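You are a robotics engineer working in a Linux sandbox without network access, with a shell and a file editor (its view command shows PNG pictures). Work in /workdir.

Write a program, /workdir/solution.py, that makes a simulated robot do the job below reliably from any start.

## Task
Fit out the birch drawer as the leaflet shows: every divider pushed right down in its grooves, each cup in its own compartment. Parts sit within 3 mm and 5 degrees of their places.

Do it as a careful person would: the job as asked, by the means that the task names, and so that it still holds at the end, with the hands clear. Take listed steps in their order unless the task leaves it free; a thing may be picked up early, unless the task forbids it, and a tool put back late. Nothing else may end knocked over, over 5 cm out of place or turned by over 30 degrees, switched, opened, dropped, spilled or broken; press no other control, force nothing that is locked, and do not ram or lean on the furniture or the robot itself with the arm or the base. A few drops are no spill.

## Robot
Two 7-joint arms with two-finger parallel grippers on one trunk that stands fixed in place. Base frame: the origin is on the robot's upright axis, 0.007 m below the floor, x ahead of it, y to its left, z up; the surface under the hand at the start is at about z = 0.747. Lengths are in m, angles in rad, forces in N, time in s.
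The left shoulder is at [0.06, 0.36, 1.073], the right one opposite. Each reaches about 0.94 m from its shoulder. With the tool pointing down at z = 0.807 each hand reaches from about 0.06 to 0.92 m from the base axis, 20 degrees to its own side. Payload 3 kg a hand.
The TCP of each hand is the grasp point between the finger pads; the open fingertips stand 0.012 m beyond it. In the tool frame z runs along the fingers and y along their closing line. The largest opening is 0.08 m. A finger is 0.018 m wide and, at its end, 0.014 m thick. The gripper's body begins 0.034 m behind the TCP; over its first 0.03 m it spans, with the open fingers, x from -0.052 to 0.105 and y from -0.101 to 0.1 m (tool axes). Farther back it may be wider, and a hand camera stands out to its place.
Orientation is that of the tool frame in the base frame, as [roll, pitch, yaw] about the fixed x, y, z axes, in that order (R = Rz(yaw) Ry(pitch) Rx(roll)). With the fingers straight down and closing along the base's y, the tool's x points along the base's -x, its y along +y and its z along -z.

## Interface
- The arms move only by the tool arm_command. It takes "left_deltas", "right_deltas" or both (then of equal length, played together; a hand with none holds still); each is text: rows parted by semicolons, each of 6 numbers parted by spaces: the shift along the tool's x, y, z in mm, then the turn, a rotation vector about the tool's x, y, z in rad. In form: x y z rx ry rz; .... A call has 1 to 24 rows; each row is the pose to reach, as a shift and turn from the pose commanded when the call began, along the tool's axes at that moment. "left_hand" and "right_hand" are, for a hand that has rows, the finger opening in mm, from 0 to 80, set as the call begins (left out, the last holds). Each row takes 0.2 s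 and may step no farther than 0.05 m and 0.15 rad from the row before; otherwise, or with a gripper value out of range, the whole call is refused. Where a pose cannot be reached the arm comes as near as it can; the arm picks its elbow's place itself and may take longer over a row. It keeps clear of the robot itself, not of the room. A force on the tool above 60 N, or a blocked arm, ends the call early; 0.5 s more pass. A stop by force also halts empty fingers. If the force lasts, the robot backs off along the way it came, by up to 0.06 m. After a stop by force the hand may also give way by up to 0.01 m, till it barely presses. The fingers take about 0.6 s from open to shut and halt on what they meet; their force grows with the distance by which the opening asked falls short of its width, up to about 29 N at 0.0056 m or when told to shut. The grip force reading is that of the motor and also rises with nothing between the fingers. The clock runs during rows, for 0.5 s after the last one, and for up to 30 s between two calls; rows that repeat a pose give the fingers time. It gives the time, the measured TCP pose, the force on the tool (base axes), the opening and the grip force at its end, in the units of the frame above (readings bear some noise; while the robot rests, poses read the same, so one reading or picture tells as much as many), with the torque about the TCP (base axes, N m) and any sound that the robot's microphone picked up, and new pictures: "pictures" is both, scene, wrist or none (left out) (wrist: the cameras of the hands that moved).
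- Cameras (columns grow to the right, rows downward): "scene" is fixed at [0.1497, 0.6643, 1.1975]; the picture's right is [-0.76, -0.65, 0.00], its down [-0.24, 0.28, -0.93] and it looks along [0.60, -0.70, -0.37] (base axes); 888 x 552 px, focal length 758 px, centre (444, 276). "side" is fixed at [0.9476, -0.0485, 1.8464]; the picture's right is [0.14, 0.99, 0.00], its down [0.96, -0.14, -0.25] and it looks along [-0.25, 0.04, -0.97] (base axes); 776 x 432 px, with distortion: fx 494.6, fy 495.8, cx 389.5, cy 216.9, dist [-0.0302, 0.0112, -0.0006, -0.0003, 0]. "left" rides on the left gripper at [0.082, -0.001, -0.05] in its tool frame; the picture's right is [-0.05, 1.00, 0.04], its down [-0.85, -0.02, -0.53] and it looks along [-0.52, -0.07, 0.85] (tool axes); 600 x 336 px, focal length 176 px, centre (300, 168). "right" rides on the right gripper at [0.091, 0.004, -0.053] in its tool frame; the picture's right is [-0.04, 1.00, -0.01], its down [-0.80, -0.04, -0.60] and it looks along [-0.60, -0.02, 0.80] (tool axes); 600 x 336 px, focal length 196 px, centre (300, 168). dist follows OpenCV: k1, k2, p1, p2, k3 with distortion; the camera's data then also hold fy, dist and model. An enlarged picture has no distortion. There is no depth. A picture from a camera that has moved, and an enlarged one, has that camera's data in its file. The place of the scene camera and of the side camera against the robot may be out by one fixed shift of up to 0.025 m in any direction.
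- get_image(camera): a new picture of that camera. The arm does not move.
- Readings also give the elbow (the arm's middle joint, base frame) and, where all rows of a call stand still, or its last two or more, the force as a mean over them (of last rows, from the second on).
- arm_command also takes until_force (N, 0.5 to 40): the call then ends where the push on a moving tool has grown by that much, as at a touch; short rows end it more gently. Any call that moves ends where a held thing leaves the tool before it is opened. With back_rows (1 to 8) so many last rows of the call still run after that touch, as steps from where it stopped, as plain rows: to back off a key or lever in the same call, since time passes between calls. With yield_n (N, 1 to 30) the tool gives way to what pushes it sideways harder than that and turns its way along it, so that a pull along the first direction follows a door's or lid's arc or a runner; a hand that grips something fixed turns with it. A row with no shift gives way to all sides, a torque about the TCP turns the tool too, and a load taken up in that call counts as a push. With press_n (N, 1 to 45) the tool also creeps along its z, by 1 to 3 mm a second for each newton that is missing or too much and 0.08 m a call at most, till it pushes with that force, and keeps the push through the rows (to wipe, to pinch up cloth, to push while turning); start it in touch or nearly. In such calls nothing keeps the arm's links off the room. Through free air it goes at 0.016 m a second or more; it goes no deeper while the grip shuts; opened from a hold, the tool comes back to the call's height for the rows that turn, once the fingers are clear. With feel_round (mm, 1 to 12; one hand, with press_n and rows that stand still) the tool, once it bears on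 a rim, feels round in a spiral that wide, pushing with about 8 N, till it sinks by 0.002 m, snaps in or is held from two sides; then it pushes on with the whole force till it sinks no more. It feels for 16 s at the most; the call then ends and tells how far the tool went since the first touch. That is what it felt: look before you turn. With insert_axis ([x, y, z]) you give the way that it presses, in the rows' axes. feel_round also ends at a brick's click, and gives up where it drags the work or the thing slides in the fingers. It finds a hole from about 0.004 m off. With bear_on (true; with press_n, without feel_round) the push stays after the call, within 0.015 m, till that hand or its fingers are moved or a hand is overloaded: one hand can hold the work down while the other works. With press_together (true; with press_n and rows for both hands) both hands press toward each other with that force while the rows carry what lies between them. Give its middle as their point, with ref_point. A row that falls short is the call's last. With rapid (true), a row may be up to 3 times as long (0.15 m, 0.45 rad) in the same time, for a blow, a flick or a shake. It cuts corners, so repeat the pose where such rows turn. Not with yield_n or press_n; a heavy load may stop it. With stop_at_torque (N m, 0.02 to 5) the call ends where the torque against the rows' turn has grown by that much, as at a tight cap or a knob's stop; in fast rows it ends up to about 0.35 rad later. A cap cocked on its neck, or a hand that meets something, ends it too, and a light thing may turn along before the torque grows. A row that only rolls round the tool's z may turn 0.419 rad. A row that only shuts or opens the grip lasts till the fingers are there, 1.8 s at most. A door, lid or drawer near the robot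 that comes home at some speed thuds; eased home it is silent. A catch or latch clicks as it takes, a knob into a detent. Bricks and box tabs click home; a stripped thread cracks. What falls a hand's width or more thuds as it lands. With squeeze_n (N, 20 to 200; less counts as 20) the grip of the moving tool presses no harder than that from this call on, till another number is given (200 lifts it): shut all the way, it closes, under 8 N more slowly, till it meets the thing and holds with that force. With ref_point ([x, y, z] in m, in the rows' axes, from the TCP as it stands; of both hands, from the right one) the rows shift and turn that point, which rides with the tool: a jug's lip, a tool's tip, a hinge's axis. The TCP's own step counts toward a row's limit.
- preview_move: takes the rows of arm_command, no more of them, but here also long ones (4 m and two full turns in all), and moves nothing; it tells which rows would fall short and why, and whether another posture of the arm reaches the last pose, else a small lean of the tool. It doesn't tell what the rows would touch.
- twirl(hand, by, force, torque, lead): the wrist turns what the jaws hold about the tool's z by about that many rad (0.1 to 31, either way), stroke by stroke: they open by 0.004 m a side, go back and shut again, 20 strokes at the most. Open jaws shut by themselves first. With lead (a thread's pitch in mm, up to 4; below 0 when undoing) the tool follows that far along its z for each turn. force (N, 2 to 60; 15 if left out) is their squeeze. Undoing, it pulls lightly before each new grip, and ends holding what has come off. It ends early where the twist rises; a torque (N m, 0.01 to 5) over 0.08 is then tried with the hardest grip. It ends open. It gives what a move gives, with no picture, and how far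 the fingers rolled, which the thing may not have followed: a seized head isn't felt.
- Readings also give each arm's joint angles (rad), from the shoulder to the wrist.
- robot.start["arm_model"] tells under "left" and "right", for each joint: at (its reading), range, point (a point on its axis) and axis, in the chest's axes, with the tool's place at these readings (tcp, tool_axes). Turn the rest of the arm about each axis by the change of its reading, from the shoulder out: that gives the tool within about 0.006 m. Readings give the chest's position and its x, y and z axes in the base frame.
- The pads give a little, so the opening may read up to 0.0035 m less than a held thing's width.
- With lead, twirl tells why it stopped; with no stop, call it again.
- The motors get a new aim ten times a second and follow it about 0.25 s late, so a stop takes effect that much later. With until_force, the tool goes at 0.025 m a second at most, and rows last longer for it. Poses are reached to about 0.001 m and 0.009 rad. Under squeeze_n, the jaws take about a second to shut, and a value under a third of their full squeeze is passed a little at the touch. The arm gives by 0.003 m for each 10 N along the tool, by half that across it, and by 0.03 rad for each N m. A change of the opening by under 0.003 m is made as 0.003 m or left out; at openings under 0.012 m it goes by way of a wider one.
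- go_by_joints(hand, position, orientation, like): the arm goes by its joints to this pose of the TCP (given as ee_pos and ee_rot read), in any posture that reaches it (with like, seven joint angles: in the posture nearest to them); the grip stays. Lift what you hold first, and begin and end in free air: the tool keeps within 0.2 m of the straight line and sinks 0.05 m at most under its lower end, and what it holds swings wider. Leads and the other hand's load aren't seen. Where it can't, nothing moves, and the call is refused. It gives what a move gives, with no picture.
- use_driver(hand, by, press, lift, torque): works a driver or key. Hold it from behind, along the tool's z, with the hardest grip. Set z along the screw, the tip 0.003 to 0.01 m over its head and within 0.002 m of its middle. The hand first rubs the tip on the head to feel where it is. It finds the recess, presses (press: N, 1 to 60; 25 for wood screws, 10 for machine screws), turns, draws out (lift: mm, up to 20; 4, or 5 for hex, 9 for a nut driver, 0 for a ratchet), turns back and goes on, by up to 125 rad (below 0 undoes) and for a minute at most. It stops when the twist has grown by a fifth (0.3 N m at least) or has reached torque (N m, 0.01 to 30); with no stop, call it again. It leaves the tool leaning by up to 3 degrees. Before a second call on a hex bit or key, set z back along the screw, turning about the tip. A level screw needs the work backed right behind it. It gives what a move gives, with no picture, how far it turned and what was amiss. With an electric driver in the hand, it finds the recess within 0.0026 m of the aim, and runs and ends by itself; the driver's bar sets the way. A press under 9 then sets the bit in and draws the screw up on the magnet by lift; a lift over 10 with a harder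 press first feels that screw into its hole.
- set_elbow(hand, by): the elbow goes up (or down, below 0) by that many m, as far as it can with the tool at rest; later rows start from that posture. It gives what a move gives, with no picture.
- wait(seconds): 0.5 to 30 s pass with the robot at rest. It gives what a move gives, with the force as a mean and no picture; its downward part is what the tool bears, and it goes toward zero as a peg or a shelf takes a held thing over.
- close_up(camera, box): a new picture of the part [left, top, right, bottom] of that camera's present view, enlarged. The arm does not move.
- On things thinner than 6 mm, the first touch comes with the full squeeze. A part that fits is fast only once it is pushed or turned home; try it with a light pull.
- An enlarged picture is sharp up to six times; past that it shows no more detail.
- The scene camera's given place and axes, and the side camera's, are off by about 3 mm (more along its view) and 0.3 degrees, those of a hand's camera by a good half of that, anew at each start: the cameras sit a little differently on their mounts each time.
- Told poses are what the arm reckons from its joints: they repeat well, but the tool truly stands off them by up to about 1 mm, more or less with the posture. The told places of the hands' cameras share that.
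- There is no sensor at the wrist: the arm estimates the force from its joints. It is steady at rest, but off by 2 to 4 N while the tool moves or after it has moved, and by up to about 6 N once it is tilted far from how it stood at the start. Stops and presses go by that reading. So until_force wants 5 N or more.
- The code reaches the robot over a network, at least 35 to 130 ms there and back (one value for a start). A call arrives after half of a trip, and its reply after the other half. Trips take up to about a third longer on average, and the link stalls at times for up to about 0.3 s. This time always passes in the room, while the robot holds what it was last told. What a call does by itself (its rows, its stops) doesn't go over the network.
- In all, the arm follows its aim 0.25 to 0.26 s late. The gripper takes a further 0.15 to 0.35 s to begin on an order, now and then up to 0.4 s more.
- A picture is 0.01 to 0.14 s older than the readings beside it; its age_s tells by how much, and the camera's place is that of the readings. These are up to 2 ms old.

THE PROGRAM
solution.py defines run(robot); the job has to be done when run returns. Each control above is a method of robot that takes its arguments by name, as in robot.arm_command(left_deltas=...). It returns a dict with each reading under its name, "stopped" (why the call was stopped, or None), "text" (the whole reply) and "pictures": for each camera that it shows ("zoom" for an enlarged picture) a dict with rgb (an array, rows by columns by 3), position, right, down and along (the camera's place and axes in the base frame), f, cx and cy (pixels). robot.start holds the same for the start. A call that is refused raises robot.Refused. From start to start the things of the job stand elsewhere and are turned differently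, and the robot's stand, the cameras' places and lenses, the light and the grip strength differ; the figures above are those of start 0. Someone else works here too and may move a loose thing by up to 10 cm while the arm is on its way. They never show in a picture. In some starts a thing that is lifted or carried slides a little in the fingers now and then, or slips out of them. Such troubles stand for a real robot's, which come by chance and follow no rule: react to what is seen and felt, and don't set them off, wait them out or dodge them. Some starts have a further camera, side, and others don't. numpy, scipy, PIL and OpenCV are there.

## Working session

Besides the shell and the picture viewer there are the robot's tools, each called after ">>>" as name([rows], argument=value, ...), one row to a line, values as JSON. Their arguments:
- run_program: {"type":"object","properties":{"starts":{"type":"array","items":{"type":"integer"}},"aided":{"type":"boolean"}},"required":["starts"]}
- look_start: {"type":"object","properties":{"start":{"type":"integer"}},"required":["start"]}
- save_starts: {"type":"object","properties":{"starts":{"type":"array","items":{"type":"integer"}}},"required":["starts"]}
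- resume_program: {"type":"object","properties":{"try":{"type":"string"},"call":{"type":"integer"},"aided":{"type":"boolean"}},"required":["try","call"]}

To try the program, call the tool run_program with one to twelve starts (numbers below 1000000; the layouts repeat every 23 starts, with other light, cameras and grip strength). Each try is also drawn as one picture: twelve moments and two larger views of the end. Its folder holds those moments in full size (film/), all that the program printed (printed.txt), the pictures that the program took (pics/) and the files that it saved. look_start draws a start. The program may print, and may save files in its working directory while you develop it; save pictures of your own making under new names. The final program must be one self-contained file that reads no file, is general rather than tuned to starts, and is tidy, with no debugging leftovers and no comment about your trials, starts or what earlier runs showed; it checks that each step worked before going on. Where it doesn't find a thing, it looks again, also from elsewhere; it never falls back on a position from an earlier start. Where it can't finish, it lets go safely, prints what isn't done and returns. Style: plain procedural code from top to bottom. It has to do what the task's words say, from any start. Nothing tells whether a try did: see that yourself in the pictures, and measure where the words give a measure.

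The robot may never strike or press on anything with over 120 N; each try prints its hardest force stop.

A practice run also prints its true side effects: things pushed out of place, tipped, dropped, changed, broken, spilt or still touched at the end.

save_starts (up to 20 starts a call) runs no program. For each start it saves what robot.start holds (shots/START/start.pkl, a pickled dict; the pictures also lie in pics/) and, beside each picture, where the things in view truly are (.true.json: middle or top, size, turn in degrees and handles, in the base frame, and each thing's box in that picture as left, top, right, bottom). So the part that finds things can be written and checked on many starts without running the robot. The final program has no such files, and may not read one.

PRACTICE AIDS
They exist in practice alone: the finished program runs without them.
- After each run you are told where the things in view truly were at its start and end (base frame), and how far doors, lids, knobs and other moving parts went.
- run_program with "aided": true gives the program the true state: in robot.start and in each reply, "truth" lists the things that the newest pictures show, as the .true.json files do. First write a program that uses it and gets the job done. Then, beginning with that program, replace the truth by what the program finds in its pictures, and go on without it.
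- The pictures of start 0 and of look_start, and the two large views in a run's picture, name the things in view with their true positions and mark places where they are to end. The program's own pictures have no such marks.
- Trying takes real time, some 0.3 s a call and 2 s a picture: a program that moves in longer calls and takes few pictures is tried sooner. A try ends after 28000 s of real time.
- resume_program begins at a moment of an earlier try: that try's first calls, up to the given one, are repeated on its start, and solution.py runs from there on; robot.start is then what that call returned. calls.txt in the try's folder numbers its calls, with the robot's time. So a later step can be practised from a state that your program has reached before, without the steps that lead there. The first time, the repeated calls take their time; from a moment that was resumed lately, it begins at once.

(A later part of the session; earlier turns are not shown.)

```bash
cd /workdir; cat src/40_plan.py
```

```text
# ---------------------------------------------------------------- planning

def box_points(boxes, spacing=0.011):
    points = []
    for low, high in boxes:
        axes = [np.linspace(a, b, int(np.ceil((b - a) / spacing)) + 1) for a, b in zip(low, high)]
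        points.append(np.stack(np.meshgrid(*axes), -1).reshape(-1, 3))
    return np.concatenate(points)


def hand_points(hand, width):
    """Points all over the parts of the hand and its camera that could meet something."""
    body = [[[-0.018, -0.101, -0.032], [0.018, 0.101, -0.032]], [[-0.029, -0.103, -0.056], [0.029, 0.103, -0.056]],
            [[-0.053, -0.016, -0.08], [-0.032, 0.016, -0.043]]]
    body += [[[-0.02, y, -0.095], [0.02, y, -0.04]] for y in (-0.104, 0.104)]
    camera = carry(S['camera'][hand]['mount'], box_points([[[-0.015, -0.015, -0.028], [0.015, 0.015, 0]]]))
    return np.concatenate([box_points(body), box_points(finger_boxes(width)), camera])


def distances(points, solids, most):
    """How far each point keeps from the solids, up to `most`; below 0 inside them."""
    least = np.full(len(points), float(most))
    for T, boxes in solids:
        local, (low, high) = T[:3, :3].T @ points.T + inv(T)[:3, 3:], boxes.transpose(1, 2, 0)[..., None]
        near = np.maximum(low.min(1) - local, local - high.max(1)).max(0) < most
        local = local.compress(near, 1)[:, None]
        least[near] = np.minimum(least[near], np.maximum(low - local, local - high).max(0).min(0))
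    return least


def clearance(points, solids, most=None):
    """How far the points keep from the solids: up to `most` or else their height over the table."""
    return distances(points, solids, most or points[:, 2].min() - S['table']).min()


def fitted():
    return [thing for thing in S['things'] if 'place' in thing]


def loose():
    return [thing for thing in S['things'] if 'place' not in thing]


def others(thing):
    return [S['drawer'], S['leaflet']] + [each for each in S['things'] if each is not thing]


def solids_but(thing):
    return [solid(each) for each in others(thing)]


def choices(*values):
    return [grid.ravel() for grid in np.meshgrid(*values)]


def both_ways(values):
    return np.union1d(values, np.negative(values))


def tip_depth(pitch):
    """How far the fingertips' lowest corner lies under the TCP."""
    return 0.0105 * np.cos(pitch) + 0.009 * abs(np.sin(pitch))


# A set of grips is: their costs, the width between the pads, the tool in the thing's axes
# as the fingers shut, and the tool in these axes once the thing hangs free between the pads.

def edge_grips(kind, depths=(0.01, 0.005, 0.001), rolled=True):
    """Grips on a board's faces, over its upper edge."""
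    rolls = np.arange(17) / 20 if kind == 'rail' else np.arange(5) / 10
    offset, depth, yaw, pitch, roll = choices(both_ways(GRIP_OFFSETS[kind]), depths, [0, np.pi], np.arange(-9, 10) / 10, both_ways(rolls * rolled))
    at = np.c_[offset * S['scale'] * np.cos(yaw), np.zeros(len(yaw)), HEIGHT * S['scale'] - depth]
    cost = 50 * abs(offset + 0.002) + 4 * abs(pitch) + 15 * abs(roll) + 30 * np.maximum(abs(roll) - 0.4, 0) + (0.01 - depth) ** 2 * 25000
    return cost, THICK * S['scale'], pose(at, tool_axes(yaw, pitch, roll)), pose(at, tool_axes(yaw, pitch))


def flat_grips(kind, plain=False):
    """Grips on the long edges of a lying board; the cheapest leave room for the other hand."""
    ways = ([0.007], both_ways([0, 0.3, 0.6]), [0]) if plain else ([0.007, 0.005, 0.0035], np.arange(-8, 9) / 10, both_ways([0, 0.1, 0.2]))
    offset, yaw, depth, pitch, roll = choices(both_ways(GRIP_OFFSETS[kind][:5]), [0, np.pi], *ways)
    height = (THICK - HEIGHT / 2 * abs(roll)) * S['scale'] - depth + tip_depth(pitch)
    at = np.c_[offset * S['scale'] * np.cos(yaw), np.zeros(len(yaw)), height]
    cost = 50 * abs(offset - (0.022 if kind == 'short' else 0.058)) + 4 * abs(pitch - (0.7 if kind == 'short' else 0))
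    cost += 15 * abs(roll) + 1200 * (0.007 - depth)
    return cost, HEIGHT * S['scale'], *(inv(laid_down(kind)) @ pose(at, tool_axes(yaw, pitch, lean)) for lean in (roll, 0))


def rim_grips(most):
    """Grips on a cup's wall, pitched by no more than `most`."""
    angle, yaw, pitch = choices(np.radians(np.arange(0, 360, 15)), [-np.pi / 2, np.pi / 2], both_ways(np.arange(0, most + 0.01, 0.1)))
    at = np.c_[np.c_[np.cos(angle), np.sin(angle)] * (CUP_RADIUS - CUP_WALL / 2), np.full(len(angle), CUP_HEIGHT - 0.002)]
    grip = pose(at * S['scale'], tool_axes(angle + yaw, pitch))
    return 4 * abs(pitch), CUP_WALL + 0.001, grip, grip


def body_grips():
    """Grips round the outside of a cup, from above, from the side and from below."""
    yaw, pitch = choices(np.radians(np.arange(0, 360, 15)), np.arange(-24, 25) / 10)
    height = np.interp(abs(pitch), [1.0, np.pi - 1.0], [CUP_HEIGHT - 0.013, 0.013]) * S['scale']
    grip = pose(height[:, None] * UP, tool_axes(yaw, pitch)) @ pose(-0.003 * UP)
    return 2 * abs(pitch), 2 * CUP_RADIUS * S['scale'], grip, grip


def end_grips():
    """Grips on the rim and the bottom of a lying cup."""
    angle, yaw = choices(np.radians(np.arange(0, 360, 10)), [0, np.pi])
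    grip = pose(np.zeros((len(angle), 3)), turn(angle[:, None] * UP)) @ inv(laid_down('cup'))
    grip = grip @ pose(np.tile(UP * 1.7 * CUP_RADIUS * S['scale'], (len(yaw), 1)), tool_axes(yaw))
    return np.zeros(len(yaw)), CUP_HEIGHT * S['scale'], grip, grip


def alike(thing, goal):
    """The poses in which a thing looks as it does at the goal; the long rail is swung round only high in the air."""
    poses = [goal @ upright(0, 0, 0, angle) for angle in np.radians(np.arange(0, 360, 15 if thing['kind'] == 'cup' else 180))]
    free = thing['kind'] != 'rail' or thing['T'][2, 3] > carrying_height()
    return [T for T in poses if free or T[:3, 0] @ thing['T'][:3, 0] >= 0]


def strain(hand, T):
    """A cost for a stretched arm, a wound-up or bent-back wrist, a steeply leaning tool and a near wall; endless out of reach."""
    _, distance, roll = posture(hand, T)
    excess = [distance - 0.68, abs(roll - ROLL_MIDDLE[hand]) - 2.3, -0.1 - bend(hand, T), T[..., 2, 2] + 0.7, 0.05 - wall_room(T)]
    return np.where(reaches(hand, T), 0.2 * abs(roll) + np.tensordot([30, 2, 20, 10, 60], np.maximum(excess, 0), 1), np.inf)


def crowding(hand, T):
    return np.where(norm(T[..., :2, 3] - parked(other(hand))[:2, 3], axis=-1) < 0.28, np.inf, 0)


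def best_plan(thing, grips, goals, limit, T=None):
    """The cheapest way, under the limit, to take a thing (as if it were at T) and to bring it to one of the goals,
    unless these are None. None if there is no way."""
    kind, around = thing['kind'], solids_but(thing)
    ends = np.reshape([end for goal in goals or [] for end in alike(thing, goal)], (-1, 4, 4))
    costs, span, closings, holds = grips
    starts, best = (thing['T'] if T is None else T) @ closings, None
    for hand in HANDS:
        leaving = hand_points(hand, span + LEAVING_PLAY[kind])
        cost = costs + strain(hand, starts) / 2 + crowding(hand, starts)
        for failed in S['failed']:
            cost += 6 * ((norm(starts[:, :3, 3] - failed[:3, 3], axis=1) < 0.011) & (starts[:, :3, 0] @ failed[:3, 0] > 0.9))
        for i in np.argsort(cost):
            if cost[i] >= limit:
                break
            stops = ends @ holds[i]
            ending = np.where(reaches(hand, stops, STRETCH - 0.02), strain(hand, stops) + crowding(hand, stops), np.inf)
            if goals is not None and cost[i] + ending.min(initial=np.inf) >= limit:
                continue
            width = min(span + TAKING_PLAY[kind] + 0.025 * norm(gap(closings[i], holds[i])[1]) * (span < 0.02), 0.08)
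            points = carry(starts[i], hand_points(hand, width))
            if points[:, 2].min() < S['table'] + 0.001 or clearance(points, around, 0.01) < 0.002:
                continue
            plan = {'hand': hand, 'span': span, 'width': width, 'grip': closings[i], 'hold': holds[i]}
            if goals is None:
                limit, best = cost[i], dict(plan, cost=cost[i])
            for k in np.argsort(ending):
                if cost[i] + ending[k] < limit and clearance(carry(stops[k], leaving), around) > 0.0025:
                    limit, best = cost[i] + ending[k], dict(plan, goal=ends[k], cost=cost[i] + ending[k])
    return best


def rest_places(thing, lying=False):
    """Free places on the table, in front of the drawer, where a thing can be stood or laid and taken afresh."""
    farthest = min(corners('drawer', S['drawer']['T'])[:, 0].min() - (0.115 if lying else 0.06), 0.47)
    spots = [upright(max(x, NEAREST), y, S['table'], np.pi / 2) for y in (0, 0.08, -0.08, 0.16, -0.16, 0.24, -0.24) for x in (farthest, 0.36)]
    points = box_points(shape(thing['kind'])[1])
    spots = [T for T in spots if clearance(carry(T, points), solids_but(thing), 0.05) > 0.04]
    return [T @ upright(0, 0, 0, yaw) @ laid_down(thing['kind']) for T in spots for yaw in (0, np.pi)] if lying else spots


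def resting_costs(hand, places, grip):
    places = np.reshape(places, (-1, 4, 4))
    return strain(hand, places @ grip) + crowding(hand, places @ grip) + 8 * abs(places[:, 1, 3])


def passing(giver, thing):
    """How the other hand can take over a board that is held flat: the board's pose in the air,
    its pose in the giver's hand, and the taker's grip. None if there is no room for both hands."""
    kind, taker = thing['kind'], other(giver)
    yaw, roll, y = choices(np.radians(np.arange(0, 360, 15)), [0.6, 0.8, 1.0], [-0.08, 0, 0.08])
    airs = pose(np.c_[0 * y + 0.52, y, 0 * y + S['table'] + 0.21], Rotation.from_euler('ZX', np.c_[yaw, roll]).as_matrix())
    costs, span, grips, _ = edge_grips(kind, [0.01], False)
    places = [T @ upright(0, 0, 0, yaw) for T in rest_places(thing) for yaw in (0, np.pi)]
    costs += [resting_costs(taker, places, grip).min(initial=np.inf) for grip in grips]
    widths = {giver: thing['span'] + LEAVING_PLAY[kind], taker: span + 0.016}
    points = {hand: hand_points(hand, widths[hand]) for hand in HANDS}
    least, best = np.inf, None
    for held in (thing['held'], flipped(kind, thing['held'], 1)):
        for cost, grip in zip(costs, grips):
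            tools = {giver: inv(held), taker: grip}
            room = min(clearance(carry(tools[hand], points[hand]), [(tools[other(hand)], hand_boxes(widths[other(hand)]))], 0.05) for hand in HANDS)
            if room < 0.006:
                continue
            apart = abs(carry(tools[giver], -0.07 * UP)[0] - carry(grip, -0.07 * UP)[0])
            total = cost / 2 - 50 * min(room, 0.025) - 60 * min(apart, 0.11) - 0.5 * airs[:, :3, 0] @ (tool(giver) @ held)[:3, 0]
            for hand in HANDS:
                T = airs @ tools[hand]
                arm, _, wound = posture(hand, T)
                crossing = 0.12 - side_of(hand) * (arm + S['shoulder'][hand])[:, 1]
                total += strain(hand, T) + 0.5 * abs(wound - ROLL_MIDDLE[hand]) + np.maximum(0.35 - bend(hand, T), 0) * 5 + np.maximum(crossing, 0) * 30
            if total.min() < least:
                least, best = total.min(), (airs[total.argmin()], held, grip)
    return best


def leaflet():
    """The leaflet's steps: name, kind and place in the drawer's axes."""
    steps = [('rail', 'rail', RAIL_X, 0, np.pi / 2)]
    steps += [('grooved divider', 'grooved', GROOVED_X, COLUMN * k, 0) for k in (1.5, 0.5, -0.5, -1.5)]
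    steps += [('back divider', 'short', BACK_X, COLUMN * k, 0) for k in (1.5, 0.5, -0.5)]
    steps += [('cross divider', 'short', GROOVED_X + ROW * row, COLUMN * k, np.pi / 2) for row, k in ((0, 2), (1, 1), (-1, -1), (0, -2))]
    steps += [(name, 'cup', BACK_X, COLUMN * k, 0) for name, k in (('white cup', 2), ('blue cup', 1), ('red cup', 0))]
    return [(name, kind, upright(*np.array([x, y, FLOOR]) * S['scale'], yaw)) for name, kind, x, y, yaw in steps]
```

```bash
cd /workdir; cat src/50_work.py src/80_setup.py dev/run.py
```

```text
# ---------------------------------------------------------------- handling

def need(condition, trouble='the arm could not go on'):
    if not condition:
        raise Setback(trouble)


def carrying_height():
    return S['table'] + 0.15


def holds(hand, span):
    return max(span - 0.005, 0.001) < opening(hand) < span + 0.005


def set_fingers(hand, width):
    send(hand, [S['aim'][hand]] * 5, width=width, touching=True)


def relocate(views, thing, play):
    """Fits a resting thing anew, within `play` of where it was. True if it is there."""
    kind, T, solids = thing['kind'], thing['T'], solids_but(thing)
    T = best_shift(views, *shape(kind), T, lattice([play, play, 0], play / 12) @ T[:3, :3], solids)[1]
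    T, share = refit(views, kind, T, play, solids)
    log('   relocate', kind, mm(thing['T'], T), '%.2f' % share)
    thing['T'] = T
    return share > 0.35


def take(thing, plan):
    """Takes a thing up. False if, seen from near by, it is a cup that lies the other way round."""
    hand, back = plan['hand'], -0.04 * (thing['T'] @ plan['hold'])[:3, 2]
    park(other(hand))
    S['failed'].append(thing['T'] @ plan['grip'])
    need(travel(hand, shifted(thing['T'] @ plan['grip'], back + UP * 0.04), carrying_height(), width=plan['width'], rest=2))
    views = [snap(hand, corners(thing['kind'], thing['T'], 0.01))]
    need(relocate(views, thing, 0.006), 'the part is not where it was')
    if wrong_end_up(views, thing['kind'], thing['T']):
        thing['T'] = flipped('cup', thing['T'], 0)
        return False
    goal = thing['T'] @ plan['grip']
    move(hand, shifted(goal, back), goal, until_force=8)
    need(norm(gap(goal, tool(hand))[0]) < 0.004, 'the hand met something')
    set_fingers(hand, 0)
    log('   shut', opening(hand), S['reading'][hand + '_grip_force'])
    if not holds(hand, plan['span']):
        set_fingers(hand, plan['width'])
        raise Setback('the fingers missed the part')
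    thing.update(held=inv(plan['hold']), hand=hand, span=plan['span'])
    if not move(hand, shifted(goal, UP * 0.025), until_force=25):
        move(hand, goal, until_force=8)
        let_go(hand, thing)
        raise Setback('the part did not come up')
    S['failed'].pop()
    return True


def let_go(hand, thing):
    set_fingers(hand, thing['span'] + LEAVING_PLAY[thing['kind']])
    del thing['held']


def lift(hand, height=0.08):
    return move(hand, shifted(S['aim'][hand], UP * height), step=0.02, rest=2)


def set_down(hand, thing, place):
    goal = place @ inv(thing['held'])
    need(travel(hand, shifted(goal, UP * 0.03), carrying_height()))
    need(holds(hand, thing['span']), 'the part slipped out')
    if move(hand, shifted(goal, UP * 0.003), until_force=8):
        move(hand, shifted(goal, -UP * 0.001), step=0.001, until_force=6, touching=True)
    log('   down', mm(goal, tool(hand)))
    thing['T'] = place
    let_go(hand, thing)
    lift(hand)


def put_away(hand, thing):
    """Stands a held thing on a free place, or else lays it there."""
    grip, points = inv(thing['held']), hand_points(hand, thing['span'] + LEAVING_PLAY[thing['kind']])
    for lying in (False, True):
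        places = [T for place in rest_places(thing, lying) for T in alike(thing, place)]
        costs = resting_costs(hand, places, grip)
        for i in np.argsort(costs):
            if costs[i] < np.inf and clearance(carry(places[i] @ grip, points), solids_but(thing)) > 0.002:
                return set_down(hand, thing, places[i])
    raise Setback('there is no room to put the part down')


def stand_up(giver, thing):
    """Passes a board that is held flat to the other hand, which stands it on the table."""
    taker, way = other(giver), passing(giver, thing)
    if way is None:
        return put_away(giver, thing)
    air, held, grip = way
    goal, span = air @ grip, THICK * S['scale']
    log('   pass', air[:3, 3], air[:3, 0], air[:3, 2], grip[:3, 3], 'pitch %.2f' % np.arcsin(grip[2, 0]))
    before = shifted(goal, 0.04 * (air[:3, 2] - goal[:3, 2]))
    need(travel(giver, air @ inv(held), carrying_height()))
    need(holds(giver, thing['span']), 'the part slipped out')
    need(travel(taker, shifted(before, [0, 0.08 * side_of(taker), 0]), carrying_height(), width=span + 0.016))
    if move(taker, before, goal, step=0.01, rest=1):
        set_fingers(taker, 0)
    if not holds(taker, span):
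        set_fingers(taker, span + 0.016)
        move(taker, before, step=0.01)
        raise Setback('the other hand did not get the part')
    let_go(giver, thing)
    thing.update(T=air, held=inv(grip), hand=taker, span=span)
    away = shifted(S['aim'][giver], 0.04 * (air[:3, 1] - S['aim'][giver][:3, 2]))
    need(move(giver, away, shifted(away, [0, 0.08 * side_of(giver), 0]), step=0.015))
    park(giver)
    put_away(taker, thing)


def drag_ways(thing):
    """Free shifts for a lying board: first those after which it can be taken, then those that give it more room."""
    T, around = thing['T'], solids_but(thing)
    points, grips, ways = carry(T, box_points(shape(thing['kind'])[1])), flat_grips(thing['kind'], True), []
    middle, tight = points.mean(0), min(clearance(points, around, 1), 0) - 0.001
    for yaw, length in zip(*choices(np.radians(np.arange(0, 360, 15)), [0.015, 0.03, 0.045, 0.06, 0.09, 0.12])):
        shift = turn(UP * yaw) @ [length, 0, 0]
        if any(norm(middle - start) < 0.008 and shift @ tried > 0.7 * length * norm(tried) for start, tried in S['dragged']):
            continue
        if (middle + shift)[0] < NEAREST or abs(middle + shift - S['home'])[1] > max(abs(middle - S['home'])[1], 0.4):
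            continue
        if min(clearance(points + shift * share, around, 0.01) for share in np.arange(1, 7) / 6) < tight:
            continue
        gain = np.subtract(*(clearance(points + UP * 0.01 + way, around, 0.09) for way in (shift, 0)))
        takes = sum(bool(best_plan(thing, grips, None, 10, shifted(T, shift * share))) for share in (0.8, 1))
        if takes or gain > 0.01:
            ways.append((takes + gain - 0.1 * length, shift))
    return middle, [shift for _, shift in sorted(ways, key=lambda way: -way[0])]


def drag(thing):
    """Slides a lying board, under both fingertips, to where it has more room. False if there is no way to."""
    middle, shifts = drag_ways(thing)
    along, width = thing['T'][:3, 0], min(LENGTH[thing['kind']] / 4, 0.06) * (abs(thing['T'][2, 0]) < 0.05)
    offset, yaw, pitch = choices(both_ways([0, 0.08, 0.16, 0.24]), [0, np.pi], np.arange(-4, 5) / 5)
    yaw += yaw_of(thing['T'])
    tops = middle + offset[:, None] * along * LENGTH[thing['kind']] + UP * (THICK / 2 + tip_depth(pitch)[:, None])
    touches = pose(tops, tool_axes(yaw + np.pi / 2, pitch))
    for shift in shifts:
        costs = [20 * abs(offset) + 4 * abs(pitch) + sum(strain(hand, T) + crowding(hand, T) for T in (touches, pose(shift) @ touches)) for hand in HANDS]
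        for which, i in zip(*np.unravel_index(np.argsort(costs, axis=None), np.shape(costs))):
            hand, touch = HANDS[which], touches[i]
            body = carry(touch, hand_points(hand, width))
            if costs[which][i] < np.inf and clearance(np.r_[body, body + shift / 2, body + shift], solids_but(thing)) > 0.003:
                log('drag', hand, shift, offset[i], pitch[i])
                S['dragged'].append((middle, shift))
                park(other(hand))
                need(travel(hand, shifted(touch, UP * 0.04), carrying_height(), width=width))
                move(hand, shifted(touch, -UP * 0.003), until_force=8, touching=True)
                pressing = at_height(touch, tool(hand)[2, 3] - 0.002)
                move(hand, pressing, rest=1, touching=True)
                move(hand, shifted(pressing, shift), until_force=15, touching=True)
                lift(hand)
                return True
    return False


def tipped(place, half, lead, trail):
    """A board's pose with its lower corners at +half and -half shifted by lead and trail from their seats."""
    lead, trail = np.array(lead), np.array(trail)
    return place @ pose((lead + trail) / 2, turn(np.cross([0.5 / half, 0, 0], lead - trail)))


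def seats(kind, place):
    """For the ends at +x and -x of a board: the middle of the groove's floor, and the groove's height."""
    scale, found = S['scale'], []
    for end in (1, -1):
        point = carry(S['drawer']['T'] @ place, [end * LENGTH[kind] / 2 * scale, 0, 0])
        seat = (point, (DRAWER_HEIGHT - FLOOR) * scale)
        for host in fitted():
            if host['kind'] in ('rail', 'grooved'):
                local = carry(inv(S['drawer']['T'] @ host['place']), point)
                if abs(local[1]) < THICK / 2 and abs(local[0]) < LENGTH[host['kind']] / 2 * scale:
                    seat = (carry(host['T'], local), HEIGHT * scale)
        found.append(seat)
    return found


def measure_drawer(views):
    """Fits the drawer anew, and in it the dividers that have grooves."""
    before = S['drawer']['T']
    solids = [solid(thing) for thing in S['things']]
    T = best_shift(views, *shape('drawer'), before, lattice([0.008, 0.008, 0], 0.0006), solids)[1]
    T, _, share = fit_edges(views, *shape('drawer'), T, [0.003, 0.003, 0.002, 0.003, 0.003, 0.02, 0], reach=4.0, solids=solids)
    log('   drawer', mm(before, T), '%.2f' % share)
    need(share > 0.55, 'the drawer is not where it was')
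    move_drawer_to(T)
    for thing in fitted():
        if thing['kind'] in ('rail', 'grooved'):
            thing['T'] = fit_edges(views, *shape(thing['kind']), thing['T'], [0.0005, 0.0005, 0, 0, 0, 0.003, 0],
                                   solids=solids_but(thing))[0]


def register(views):
    """Corrects the place of the camera that took these views by how they show the drawer."""
    drawer = S['drawer']
    edges = np.concatenate([carry(inv(drawer['T']) @ thing['T'], shape(thing['kind'])[0])
                            for thing in [drawer] + fitted() if thing['kind'] in ('drawer', 'rail', 'grooved')])
    boxes, solids = shape('drawer')[1], [solid(thing) for thing in S['things']]
    across = lattice([0.006, 0.006, 0], 0.0004) @ (inv(drawer['T']) @ views[0]['eye'])[:3, :3].T
    T = best_shift(views, edges, boxes, drawer['T'], across, solids)[1]
    T, _, share = fit_edges(views, edges, boxes, T, [0.001] * 3 + [0.002] * 3 + [0], solids=solids)
    log('   register', mm(drawer['T'], T), '%.2f' % share)
    for view in views:
        view['eye'] = drawer['T'] @ inv(T) @ view['eye']


def side_views(hand, thing):
    """The idle hand's views of a thing and of the drawer under it, the nearer end first."""
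    T, kind = thing['T'], thing['kind']
    points = corners(kind, T, 0.012)
    points = np.concatenate([points + UP * 0.005, np.c_[points[:, :2], np.full(8, S['table'] + 0.04)]])
    near = carry(inv(T), points)[:, 0] * (inv(T) @ tool(other(hand)))[0, 3] > 0
    views = [snap(other(hand), part, 5.0) for part in ([points[near], points[~near]] if kind == 'rail' else [points])]
    for view in views:
        view['blinds'].append((tool(hand), hand_boxes(opening(hand))))
    register(views)
    return views


def measure_part(thing, own, side, play):
    """Fits a part anew: across by the working hand's views, if any, along and in height by the idle hand's. True if it is seen."""
    edges, boxes = shape(thing['kind'])
    solids = solids_but(thing)
    turns = np.arange(-round(play / 0.001), round(play / 0.001) + 1) * 0.001 / edges[..., 0].max()
    middle = pose(UP * 0.03)
    T = max((best_shift(side, edges, boxes, thing['T'] @ pose(UP * 0.03, turn([0, angle, 0])) @ inv(middle),
                        lattice([play, 0, play], 0.0006), solids) for angle in turns), key=lambda trial: trial[0])[1]
    if thing['kind'] == 'cup':
        T, _, share = fit_edges(own + side, edges, boxes, T, [0.003, 0.003, 0.003, 0.05, 0.05, 0, 0], reach=5.0, solids=solids)
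    else:
        T = fit_edges(own, edges, boxes, T, [0, 0.0004, 0, 0.002, 0, 0.004, 0], solids=solids)[0]
        T, _, share = fit_edges(side, edges, boxes, T, [0.002, 0, 0.002, 0, 0.02, 0, 0], solids=solids)
        if len(side) > 1:
            T = best_shift(side[:1], edges, boxes, T, lattice([0.003, 0, 0], 0.0001), solids)[1]
    log('   part', mm(thing['T'], T), '%.2f' % share)
    if share > 0.4:
        thing['T'] = T
    return share > 0.4


def measure_held(hand, thing, own):
    """Finds how a thing sits in the fingers."""
    need(holds(hand, thing['span']), 'the part slipped out')
    T = own[0]['tool'] if own else tool(hand)
    thing['T'] = T @ thing['held']
    side = side_views(hand, thing)
    need(measure_part(thing, own, side, 0.007) or measure_part(thing, own, side, 0.02), 'the part is not seen in the fingers')
    thing['held'] = inv(T) @ thing['T']


def hover(hand, thing, place):
    """Holds a thing over its place, with the idle hand looking on, and measures both."""
    goal = shifted(S['drawer']['T'] @ place, UP * ((DRAWER_HEIGHT - FLOOR) * S['scale'] + 0.018))
    need(travel(hand, goal @ inv(thing['held']), carrying_height()))
    watch(other(hand), goal)
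    thing['T'] = tool(hand) @ thing['held']
    own = [snap(hand)]
    measure_drawer(own)
    measure_held(hand, thing, own)


def push_down(hand, goal):
    """Pushes on, bit by bit, till the tool is at the goal or bears as much as it may; then eases off."""
    for _ in range(30):
        way = tool(hand)[2, 3] - goal[2, 3]
        stride = min(max(way, 0) + 0.003, (HARDEST_PUSH - norm(S['reading'][hand + '_force'])) / ARM_STIFFNESS)
        if stride < 0.001 or not move(hand, at_height(goal, S['aim'][hand][2, 3] - stride), step=0.0025, rest=1, touching=True):
            break
        if way < 0.0015:
            break
    log('   pushed', _, mm(goal, tool(hand)), S['reading'][hand + '_force'])
    move(hand, at_height(goal, tool(hand)[2, 3]), step=0.006, rest=1, touching=True)


def enter_grooves(hand, thing, place, scope):
    """Feels first one end of a board, then the other, into its groove, and slides it down. True if it went in."""
    half = LENGTH[thing['kind']] / 2 * S['scale']
    ends = np.array([[half, 0, 0], [-half, 0, 0]])
    (front, front_height), (back, back_height) = seats(thing['kind'], place)
    goal = S['drawer']['T'] @ place
    goal = tipped(goal, half, *(carry(inv(goal), [front, back]) - ends))
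    log('   seat', mm(S['drawer']['T'] @ place, goal), 'span %.1f' % ((norm(front - back) - 2 * half) * 1000))
    sways = scope * (0.001 + 0.013 * half) * np.array([0] + [1, 1, -1, -1] * 3 + [0])
    depths, nudge = np.linspace(-0.001, 0.0035, len(sways)), scope * 0.0014
    if back_height > front_height:
        half = -half
    high, low = max(front_height, back_height), min(front_height, back_height)
    raised = max(high, low + 0.006)

    def at(along, lead, trail, lead_sway=0.0, trail_sway=0.0):
        along *= np.sign(half)
        return tipped(goal, half, [along, lead_sway, min(lead, trail)], [along, trail_sway, trail]) @ inv(thing['held'])

    need(move(hand, at(-nudge, high + 0.002, raised + 0.002), rest=1))
    log('   A', ends_at(goal, hand, thing, half, high, low))
    lead_down = [at(-nudge, high - depth, raised - depth, lead_sway=sway) for sway, depth in zip(sways, depths)]
    lead_in = [at(along, high - depths[-1], raised - depths[-1], lead_sway=sway / 2)
               for sway, along in zip(sways[5:], np.linspace(-nudge, nudge, 9))]
    need(move(hand, *lead_down, *lead_in, touching=True))
    log('   B', ends_at(goal, hand, thing, half, high, low))
    trail_down = [at(nudge, high - depths[-1], low - depth, trail_sway=sway) for sway, depth in zip(sways, depths)]
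    need(move(hand, at(nudge, high - depths[-1], low + 0.0025), *trail_down, at(nudge / 2, high, low - 0.005), touching=True))
    log('   D', ends_at(goal, hand, thing, half, high, low))
    measure_held(hand, thing, [])
    log('   D2', ends_at(goal, hand, thing, half, high, low))
    if carry(inv(goal) @ thing['T'], ends)[:, 2].max() > low - 0.002:
        log('MISSED THE GROOVE')
        return False
    move(hand, at(0, high, low - 0.008), at(0, high, 0), step=0.004, until_force=12, touching=True)
    log('   depth %.1f' % ((inv(goal) @ tool(hand) @ thing['held'])[2, 3] * 1000))
    push_down(hand, at(0, high, 0))
    thing['T'] = tool(hand) @ thing['held']
    return True


def press(hand, thing, goal, along, depth):
    """With the shut fingertips, that far along from a board's middle, pushes it towards the goal by that depth at most.
    True if it is felt to be right down there."""
    yaw, pitch = choices([0, np.pi], np.arange(-8, 9) / 10)
    top = carry(goal, [along, 0, HEIGHT * S['scale']])
    seated = pose(top + UP * (tip_depth(pitch)[:, None] + 0.0018), tool_axes(yaw_of(goal) + yaw, pitch))
    blocked = np.array([clearance(carry(T, hand_points(hand, 0)), solids_but(thing)) < -0.001 for T in seated])
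    costs = strain(hand, seated) + 4 * abs(pitch) - 2 * seated[:, :3, 1] @ tool(hand)[:3, 1] + 100 * blocked
    if costs.min() > 100:
        return False
    seated = seated[costs.argmin()]
    above = at_height(seated, corners(thing['kind'], thing['T'])[:, 2].max() + 0.045)
    need(travel(hand, above, above[2, 3], width=0, rest=3))
    move(hand, seated, step=0.004, until_force=8, touching=True)
    push_down(hand, at_height(seated, max(seated[2, 3], tool(hand)[2, 3] - depth)))
    felt = tool(hand)[2, 3] - seated[2, 3]
    thing['T'] = shifted(goal, UP * felt)
    log('   felt', along, '%.1f' % (felt * 1000))
    need(move(hand, above, step=0.02, rest=1))
    return felt < 0.0017


def press_home(hand, thing, place):
    """Presses a board that is in its grooves till it is seen and felt to be right down."""
    goal, half = S['drawer']['T'] @ place, LENGTH[thing['kind']] / 2 * S['scale']
    for attempt in range(8):
        views = side_views(hand, thing)
        need(measure_part(thing, [], views, 0.008) or measure_part(thing, [], views, 0.025), 'the divider is not seen in its grooves')
        proud = carry(inv(goal) @ thing['T'], [[half, 0, 0], [-half, 0, 0]])[:, 2]
        log('   proud', proud * 1000)
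        if attempt or abs(proud).max() > 0.0015:
            # A tight divider goes down more easily end by end.
            higher = np.copysign(0.6 * half, proud[0] - proud[1])
            press(hand, thing, goal, higher, np.ptp(proud) + 0.004)
            press(hand, thing, goal, -higher, 0.008)
        if press(hand, thing, goal, 0, HEIGHT):
            thing.update(T=goal, place=place)
            return
    raise Stuck('a divider does not go right down')


def fit_divider(hand, thing, place):
    for scope in (1.0, 1.0, 1.6):
        hover(hand, thing, place)
        if enter_grooves(hand, thing, place, scope):
            let_go(hand, thing)
            need(lift(hand, 0.055))
            return press_home(hand, thing, place)
    raise Setback('the divider did not enter its grooves')


def fit_cup(hand, thing, place):
    hover(hand, thing, place)
    goal = S['drawer']['T'] @ place @ inv(thing['held'])
    need(move(hand, shifted(goal, UP * 0.066), shifted(goal, UP * 0.005), step=0.005, until_force=8), 'the cup met something')
    move(hand, goal, step=0.001, until_force=6, touching=True)
    log('   cup', mm(goal, tool(hand)))
    thing['T'] = S['drawer']['T'] @ place
    let_go(hand, thing)
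    lift(hand, 0.06)
    views = [snap(hand)]
    measure_drawer(views)
    need(relocate(views, thing, 0.006), 'the cup is not seen in its compartment')
    log('   cup off', (thing['T'] - S['drawer']['T'] @ place)[:2, 3] * 1000)
    if norm((thing['T'] - S['drawer']['T'] @ place)[:2, 3]) < 0.0018:
        thing['place'] = place


def slid():
    return (S['drawer']['T'][:3, 3] - S['home']) * [1, 1, 0]


def slide_drawer(shift):
    """Takes the drawer by its near wall and slides it over the table."""
    def grip():
        T = upright(*S['drawer']['T'][:3, 3], wrap(yaw_of(S['drawer']['T']), np.pi))
        return T @ pose(np.array([(WALL - DRAWER_DEPTH) / 2, 0, DRAWER_HEIGHT - 0.012]) * S['scale'], tool_axes(-side_of(hand) * np.pi / 2))

    hand = HANDS[int(S['drawer']['T'][1, 3] < 0)]
    park(other(hand))
    need(travel(hand, shifted(grip(), UP * 0.08), carrying_height(), width=0.04, rest=2))
    measure_drawer([snap(hand)])
    need(move(hand, shifted(grip(), UP * 0.04), grip(), until_force=8), 'the hand met something')
    set_fingers(hand, 0)
    move(hand, shifted(grip(), shift), step=0.005, until_force=25, touching=True)
    set_fingers(hand, 0.04)
    lift(hand)
    follow_drawer(look_down([S['drawer']['T'][:2, 3] + shift[:2] + (0, y) for y in (0.11, -0.11)]))


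def pull_drawer():
    """Draws the drawer nearer, which makes room for the hand behind it. False if it is as near as it may come."""
    T = S['drawer']['T']
    way = min(corners('drawer', T)[:, 0].min() - NEAREST - 0.055, 0.08)
    if way < 0.02:
        return False
    log('pull', way)
    points, solids = carry(T, box_points(shape('drawer')[1][:1]) + UP * 0.02), [solid(thing) for thing in loose()]
    shifts = [turn(UP * (wrap(yaw_of(T), np.pi) + angle)) @ [-way, 0, 0] for angle in (0, 0.1, -0.1, 0.2, -0.2, 0.4, -0.4)]
    slide_drawer(max(shifts, key=lambda shift: clearance(np.r_[points + shift / 2, points + shift], solids, 0.03)))
    return True


def relay_plan(thing, limit):
    """A way to bring a thing to where it can be taken better."""
    kind, standing, lying = thing['kind'], rest_places(thing)[:3], rest_places(thing, True)
    if kind != 'cup':
        ways = (edge_grips(kind), standing), (flat_grips(kind), None)
    else:
        ways = (rim_grips(0.3), standing), (body_grips(), standing), (body_grips(), lying), (end_grips(), lying), (rim_grips(0.9), standing)
    for grips, places in ways:
        plan = best_plan(thing, grips, places, limit)
        if plan:
            return plan


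def relay(thing, limit):
    plan = relay_plan(thing, limit)
    log(thing['name'], 'relay', plan and tell(plan))
    if plan and take(thing, plan):
        if thing['kind'] != 'cup' and plan['span'] > 2 * THICK:
            stand_up(plan['hand'], thing)
        else:
            set_down(plan['hand'], thing, plan['goal'])
    return bool(plan)


def make_room(thing):
    """Moves the drawer away from a part behind it, or else a lying board away from what hems it in. False if neither can be done."""
    x, y, _ = thing['T'][:3, 3] - S['drawer']['T'][:3, 3]
    if x > max(0.6 * abs(y), DRAWER_DEPTH / 2) and pull_drawer():
        return True
    if thing['kind'] != 'cup' and thing['T'][2, 1] > 0.8 and drag(thing):
        survey()
        return True
    return False


def in_grooves(thing, goal):
    ends = np.outer([1, -1], [LENGTH[thing['kind']] / 2 * S['scale'], 0, 0])
    return (abs(carry(inv(goal) @ thing['T'], ends) - ends) < [0.003, 0.002, HEIGHT * S['scale'] - 0.003]).all()


def bring(name, kind, place):
    """Brings a part to its place or, if no grip serves for that, a step nearer to it."""
    parts = sorted((thing for thing in loose() if thing['name'] in (name, kind)), key=lambda thing: thing['T'][0, 3])
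    need(parts, 'it is not seen')
    for thing in parts:
        for goal in alike(thing, S['drawer']['T'] @ place):
            if kind != 'cup' and in_grooves(thing, goal):
                hand = HANDS[int(goal[1, 3] < 0)]
                log(name, 'IN GROOVES')
                park(hand)
                watch(other(hand), goal)
                return press_home(hand, thing, inv(S['drawer']['T']) @ goal)
    if any(relay(thing, 14) or make_room(thing) for thing in parts if not stands(thing['T'])):
        return
    standing = [thing for thing in parts if stands(thing['T'])]
    for thing in standing:
        plan = best_plan(thing, rim_grips(0.3) if kind == 'cup' else edge_grips(kind), [S['drawer']['T'] @ place], 3.5)
        if plan:
            log(name, 'direct', tell(plan))
            if take(thing, plan):
                (fit_cup if kind == 'cup' else fit_divider)(plan['hand'], thing, inv(S['drawer']['T']) @ plan['goal'])
            return park(other(plan['hand']))
    if not any(relay(thing, 14) for thing in standing) and not any(map(make_room, standing)):
        need(any(relay(thing, 30) for thing in parts), 'there is no way to take it')


def free_hands():
    """Puts down whatever is held, and takes both hands out of the way."""
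    for thing in S['things']:
        if 'held' in thing and holds(thing['hand'], thing['span']):
            hand = thing['hand']
            park(other(hand))
            try:
                put_away(hand, thing)
            except Setback:
                if holds(hand, thing['span']):
                    move(hand, at_height(S['aim'][hand], S['table'] + 0.02), until_force=6)
                    let_go(hand, thing)
        thing.pop('held', None)
    for hand in sorted(HANDS, key=lambda hand: tool(hand)[0, 3]):
        if opening(hand) < 0.014:
            set_fingers(hand, 0.02)
        park(hand)


def do_step(name, kind, place):
    count, setbacks = len(fitted()), 0
    for _ in range(20):
        try:
            if len(fitted()) == count:
                bring(name, kind, place)
            elif norm(slid()) > 0.02:
                slide_drawer(-slid())
            else:
                return
        except Setback as setback:
            setbacks += 1
            if setbacks > 7:
                break
            print('%s: %s; looking again.' % (name, setback))
            log('SETBACK', truth_now())
            free_hands()
            survey()
    raise Stuck('the %s could not be fitted' % name)


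def set_up(robot):
    start = robot.start
    chest = pose(start['chest position'], np.array(start['chest axes']).T)
    S.clear()
    S.update(robot=robot, reading=start, shoulder={}, aim={}, trust={}, camera={}, things=[], failed=[], dragged=[], hues={}, typical={},
             table=TABLE, random=np.random.default_rng(0), home=np.zeros(3), wall=np.array([0, 1, 0, 10]))
    for hand in HANDS:
        picture = start['pictures'][hand]
        mount = inv(tool(hand)) @ eye_of(picture)
        S['camera'][hand] = {'told': mount, 'mount': mount, 'f': picture['f'], 'size': np.array(picture['rgb'].shape[1::-1], float),
                             'centre': np.array([picture['cx'], picture['cy']])}
        S['shoulder'][hand] = carry(chest, start['arm_model'][hand]['point'][0])
        S['aim'][hand], S['trust'][hand] = tool(hand), 2


def run(robot):
    set_up(robot)
    steps = []
    try:
        for hand in HANDS:
            calibrate(hand)
        wide = find_drawer()
        find_wall()
        survey(wide)
        steps = leaflet()
        while steps:
            do_step(*steps[0])
            del steps[0]
    except (Stuck, robot.Refused) as trouble:
        print('Stopped: %s. Not done: %s.' % (trouble, ', '.join(step[0] for step in steps) or 'every step'))
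    finally:
        free_hands()
```

```bash
cd /workdir; cat dev/why.py; echo -----; cat dev/lib.py; echo -----; cat dev/debug.py; echo ----; cat dev/probe12.py; echo ----; cat dev/probe9.py; cat dev/rb.sh; ls runs | tail -20
```

```text
__name__='x'
exec(open('/workdir/dev/resurvey.py').read())
ims=[]
_fp=fallen_poses
def fallen_poses(views,kind):
    global last; last=sorted([(evidence(views,kind,T),T) for T in _fp(views,kind)],key=lambda x:-x[0]); return [T for _,T in last]
def standing_poses(*a): return []
for a in sys.argv[1:]:
    run,call,kind=a.split(':'); d=loadrun(run); views,truth=replay(d,int(call))
    t=max([t for t in truth if t['kind']==kind],key=lambda t:min([norm(centre(kind,x['T'])-t['centre']) for x in S['things'] if x['kind']==kind and x['T'][2,2]>.99]+[9]))
    print(a,t['centre'],t['yaw'],t['tilt'])
    for e,T in last[:5]: print('   ',((centre(kind,T)-t['centre'])*1000).round(),'tilt %.0f'%np.degrees(np.arccos(T[2,2])),'ev %.2f'%e)
    for v in nearest_views(views,pose(t['centre']),4):
        ims+=[draw(v,[(*shape(kind),last[0][1])],1),cv2.resize(np.dstack([(v['stray colour']*127+128).astype(np.uint8)]*3),v['image'].shape[1::-1])]
mont([cv2.resize(i,None,fx=0.62,fy=0.62,interpolation=cv2.INTER_AREA) for i in ims],'/workdir/dev/a.png',4)
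-----
import glob,pickle,sys,time
sys.path.insert(0,'/workdir/dev')
from mont import mont
for f in sorted(glob.glob('/workdir/src/*.py')): exec(compile(open(f).read(),f,'exec'))
np.set_printoptions(precision=4,suppress=True,linewidth=160)
def mkview(p):
    im=p['rgb'].astype(np.float32)
    return dict(image=im,smooth=cv2.GaussianBlur(im,(0,0),0.6),eye=eye_of(p),f=p['f'],centre=np.array([p['cx'],p['cy']]),tool=p['tool'],blinds=[(p['tool'],hand_boxes(p['width']))],hand=p['hand'],tag=p.get('tag'),width=p['width'])
def sets():
    for f in sorted(glob.glob('/workdir/runs/00[67]_start*/data.pkl')):
        d=pickle.load(open(f,'rb')); d['views']=[mkview(p) for p in d['pics']]; d['name']=f.split('/')[-2]; yield d
def draw(view,items,k=2,solids=()):
    im=cv2.resize(view['image'].astype(np.uint8),None,fx=k,fy=k,interpolation=cv2.INTER_CUBIC)[:,:,::-1].copy()
    for edges,boxes,T in items:
        p,_=visible_marks(view,edges,T,list(solids)+[(T2,b) for _,b,T2 in items])
        if len(p)==0: continue
        for u,v in (project(view,carry(T,p))+0.5)*k-0.5:
            cv2.circle(im,(int(round(u)),int(round(v))),1 if k>1.5 else 0,(255,0,255),-1)
    return im
def item(kind,T,s): return SHAPES[kind]['edges']*s,SHAPES[kind]['boxes']*s,T
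def top_outline(kind,s):
    e=SHAPES[kind]['edges']; return e[(e[:,:,2]>e[:,:,2].max()-1e-6).all(1)]*s
def log(*a): print(*a)
def mm(A,B):
    a,b=gap(A,B); return np.r_[a,b]*1000
def loadrun(name):
    d=pickle.load(open(glob.glob(f'/workdir/runs/{name}/data.pkl')[0],'rb'))
    return d
def V(v,state=True):
    v=dict(v); im=cv2.imdecode(v['png'],1).astype(np.float32)
    v.update(image=im,smooth=cv2.GaussianBlur(im,(0,0),0.6),field=edge_field(im),unclaimed=np.ones(im.shape[:2],np.float32))
    if state: S.update(pickle.loads(pickle.dumps(v['state'])))
    return v
def bgr(v): return cv2.imdecode(v['png'],1)[:,:,::-1].copy()
def at_call(d,*calls): return [v for c in calls for v in d['views'] if v['call']==c]
-----


# ---- development hooks
import pickle, time, traceback
np.set_printoptions(precision=2, suppress=True, linewidth=200)
DBG = {'views': [], 'calls': 0, 'truth': {}, 'notes': []}
class Spy:
    def __init__(self, robot): self.r = robot; self.start = robot.start
    def __getattr__(self, name):
        f = getattr(self.r, name)
        if name == 'Refused': return f
        def call(**kw):
            r = f(**kw); DBG['calls'] += 1
            t = r.get('text', '')
            if name in ('arm_command', 'wait', 'go_by_joints'):
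                extra = [l for l in t.split('\n') if l.strip() and not l.startswith(('time_s', 'left_', 'right_', 'chest', 'left joints', 'right joints', 'hardest', 'stops so far'))]
                if r.get('stopped') or len(' '.join(extra)) > DBG.get('plain', 0): log('REPLY', r.get('stopped'), ' | '.join(extra)[:300])
            if 'left_elbow' in r: DBG.setdefault('trace', []).append((DBG['calls'], name, kw, {k: v for k, v in r.items() if k not in ('pictures', 'truth')}, [f.name for f in traceback.extract_stack()[5:-1]]))
            if 'truth' in r: DBG['last_truth'] = r['truth']
            return r
        return call
def log(*a): print('[%d]' % DBG['calls'], *a, flush=True)
_snap = snap
def snap(hand, *a, **k):
    v = _snap(hand, *a, **k)
    DBG['views'].append(dict({key: v[key] for key in ('f', 'centre', 'eye', 'tool', 'blinds')}, png=cv2.imencode('.png', v['image'].astype(np.uint8))[1], hand=hand, call=DBG['calls'],
                             by=traceback.extract_stack()[-2].name, width=opening(hand), truth=DBG.get('last_truth'),
                             state=dict(pickle.loads(pickle.dumps({key: S[key] for key in S if key not in ('robot', 'reading', 'typical', 'hues')})), typical={}, hues=S['hues'])))
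    return v
KIND = {'long drawer rail': 'rail', 'grooved divider': 'grooved', 'short divider': 'short'}
def things_from_truth(truth):
    out = []
    for t in truth:
        k = KIND.get(t['name'], 'cup' if 'organizer cup' in t['name'] else None)
        if k:
            z = S['table'] + (0 if k == 'cup' else RACK_FLOOR * S['scale'])
            out.append(dict(kind=k, name=t['name'].replace('organizer ', ''), T=upright(*t['centre'][:2], z, yaw_of(S['drawer']['T']) if k == 'cup' else np.radians(t['yaw']))))
    return out
def dump():
    pickle.dump(dict(views=DBG['views'], notes=DBG['notes'], trace=DBG.get('trace'), model=S['robot'].start.get('arm_model'), truth=S['robot'].start.get('truth'), state={key: S[key] for key in S if key not in ('robot', 'reading')}), open('data.pkl', 'wb'))
def scene_zoom(P, k, name):
    c = S['robot'].start['pictures']['scene']
    u, v = project(dict(eye=eye_of(c), f=c['f'], centre=np.array([c['cx'], c['cy']])), np.array(P))
    H, W = c['rgb'].shape[:2]; w, h = W / k, H / k
    l = min(max(u - w / 2, 0), W - w); t = min(max(v - h / 2, 0), H - h)
    cv2.imwrite(name + '.png', S['robot'].close_up(camera='scene', box=[l, t, l + w, t + h])['pictures']['zoom']['rgb'][:, :, ::-1])
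def mm(A, B):
    a, b = gap(A, B); return np.r_[a, b] * 1000
def ends_at(goal, hand, thing, half, high, low):
    return (carry(inv(goal) @ tool(hand) @ thing['held'], [[half, 0, 0], [-half, 0, 0]]) - [[half, 0, high], [-half, 0, low]]).ravel() * 1000
def off(thing):
    c = [np.array(t['centre'][:2]) - thing['T'][:2, 3] for t in (DBG.get('last_truth') or []) + (S['robot'].start.get('truth') or []) if KIND.get(t['name'], t['name'][-3:]) == thing['kind']]
    return min(c, key=norm) * 1000 if c else None
def truth_now():
    r = S['robot'].get_image(camera='scene')
    old = S['robot'].start.get('truth') or []
    return [(t['name'], t['centre'], t['yaw'], t['tilt']) for t in r.get('truth') or [] if not any(norm(np.subtract(t['centre'], o['centre'])) < 0.002 for o in old)
            and not any(norm(np.subtract(t['centre'][:2], f['T'][:2, 3])) < 0.004 for f in fitted())]
def tell(p):
    return '%s cost %.1f span %.0f %s pitch %.2f roll %.2f' % (p['hand'], p['cost'], p['span'] * 1000, p['grip'][:3, 3] * 1000, np.arcsin(np.clip(p['hold'][1 if 0.03 < p['span'] < 0.05 else 2, 0], -1, 1)), norm(gap(p['grip'], p['hold'])[1]))
----

def run(robot):
    set_up(Spy(robot))
    rng = np.random.default_rng(int(robot.start['pictures']['left']['rgb'].sum()))
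    try:
        for h in HANDS: calibrate(h)
        wide = find_drawer(); find_wall(); survey(wide)
        n = rng.choice([5, 5, 8])
        for step in leaflet()[:n]: do_step(*step)
        for k in rng.permutation(np.arange(n, 12))[:5]:
            name, kind, place = leaflet()[k]
            thing = min((t for t in loose() if t['kind'] == 'short'), key=lambda t: t['T'][0, 3])
            plan = best_plan(thing, edge_grips(kind), [S['drawer']['T'] @ place], 8)
            if not plan: continue
            try: take(thing, plan)
            except Setback: S['things'] = [t for t in S['things'] if t is not thing]; continue
            h = plan['hand']; goal = at_height(plan['goal'] @ plan['hold'], carrying_height()); start = at_height(S['aim'][h], carrying_height())
            way = (start - goal)[:3, 3]; L = norm(way); inside = [s for s in np.arange(0, L, 0.005) if abs(carry(inv(S['drawer']['T']), goal[:3, 3] + way / L * s)[1]) < 0.18]
            at = shifted(goal, way / L * rng.choice(inside)); at[:3, :3] = turn(UP * rng.normal(0, 0.4)) @ at[:3, :3]
            travel(h, shifted(at, way / L * 0.06), carrying_height())
            send(h, [shifted(at, way / L * s) for s in (0.04, 0.01, -0.02, -0.04)], width=0.03)
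            S['things'] = [t for t in S['things'] if t is not thing]
        log('DROP short', truth_now())
        free_hands(); survey()
        for t in loose():
            if t['kind'] == 'short' and not stands(t['T']):
                D = inv(S['drawer']['T']) @ t['T']; log('LIES', carry(D, UP * 0.0225) * 1000, D[:3, 0], D[:3, 1], bool(relay_plan(t, 14)))
        log('DONE')
    except Stuck as e:
        log('STUCK', e)
    finally:
        dump()
        print(' ' * 2500)
----

def run(robot):
    restore(robot)
    S.setdefault('home', S['drawer']['T'][:3, 3]); S['failed'] = []; S['dragged'] = []
    for t in S['things']: t.pop('held', None)
    try:
        n = len(fitted())
        free_hands()
        survey()
        for step in leaflet()[n:n + NSTEPS]:
            do_step(*step)
        free_hands()
        log('DONE')
    except Stuck as e:
        log('STUCK', e)
    finally:
        dump()
        print(' ' * 2500)
NSTEPS = 1
#!/bin/bash
# rb.sh RUN CALL probe : build with the state saved at that call's view
cd /workdir && python3 - "$1" "$2" <<'P'
import sys,pickle,base64,zlib
d=pickle.load(open('/workdir/runs/%s/data.pkl'%sys.argv[1],'rb'))
v=[v for v in d['views'] if v['call']<=int(sys.argv[2])][-1]; print('state from',v['call'],v['by'])
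open('/workdir/dev/state.py','w').write('''
import base64, zlib
STATE=%r
def restore(robot):
    S.update(pickle.loads(zlib.decompress(base64.b64decode(STATE)))); S.update(robot=Spy(robot), reading=robot.start); DBG['calls']=%s
    for h in HANDS:
        if norm(gap(S['aim'][h], tool(h))[0]) > 0.005: S['aim'][h], S['trust'][h] = tool(h), 0
'''%(base64.b64encode(zlib.compress(pickle.dumps(dict(v['state'],typical={k:(x*(x>0.001)).astype('float16').astype('float32') for k,x in v['state']['typical'].items()})))),sys.argv[2]))
P
cat dev/state.py $3 > /tmp/probe.py; dev/build.sh /tmp/probe.py
045_start184
045_start185
045_start186
045_start187
045_start188
045_start189
046_start189
047_start184
047_start186
047_start190
047_start191
047_start192
047_start193
047_start194
047_start195
048_start207
048_start208
048_start209
048_start210
048_start211
```

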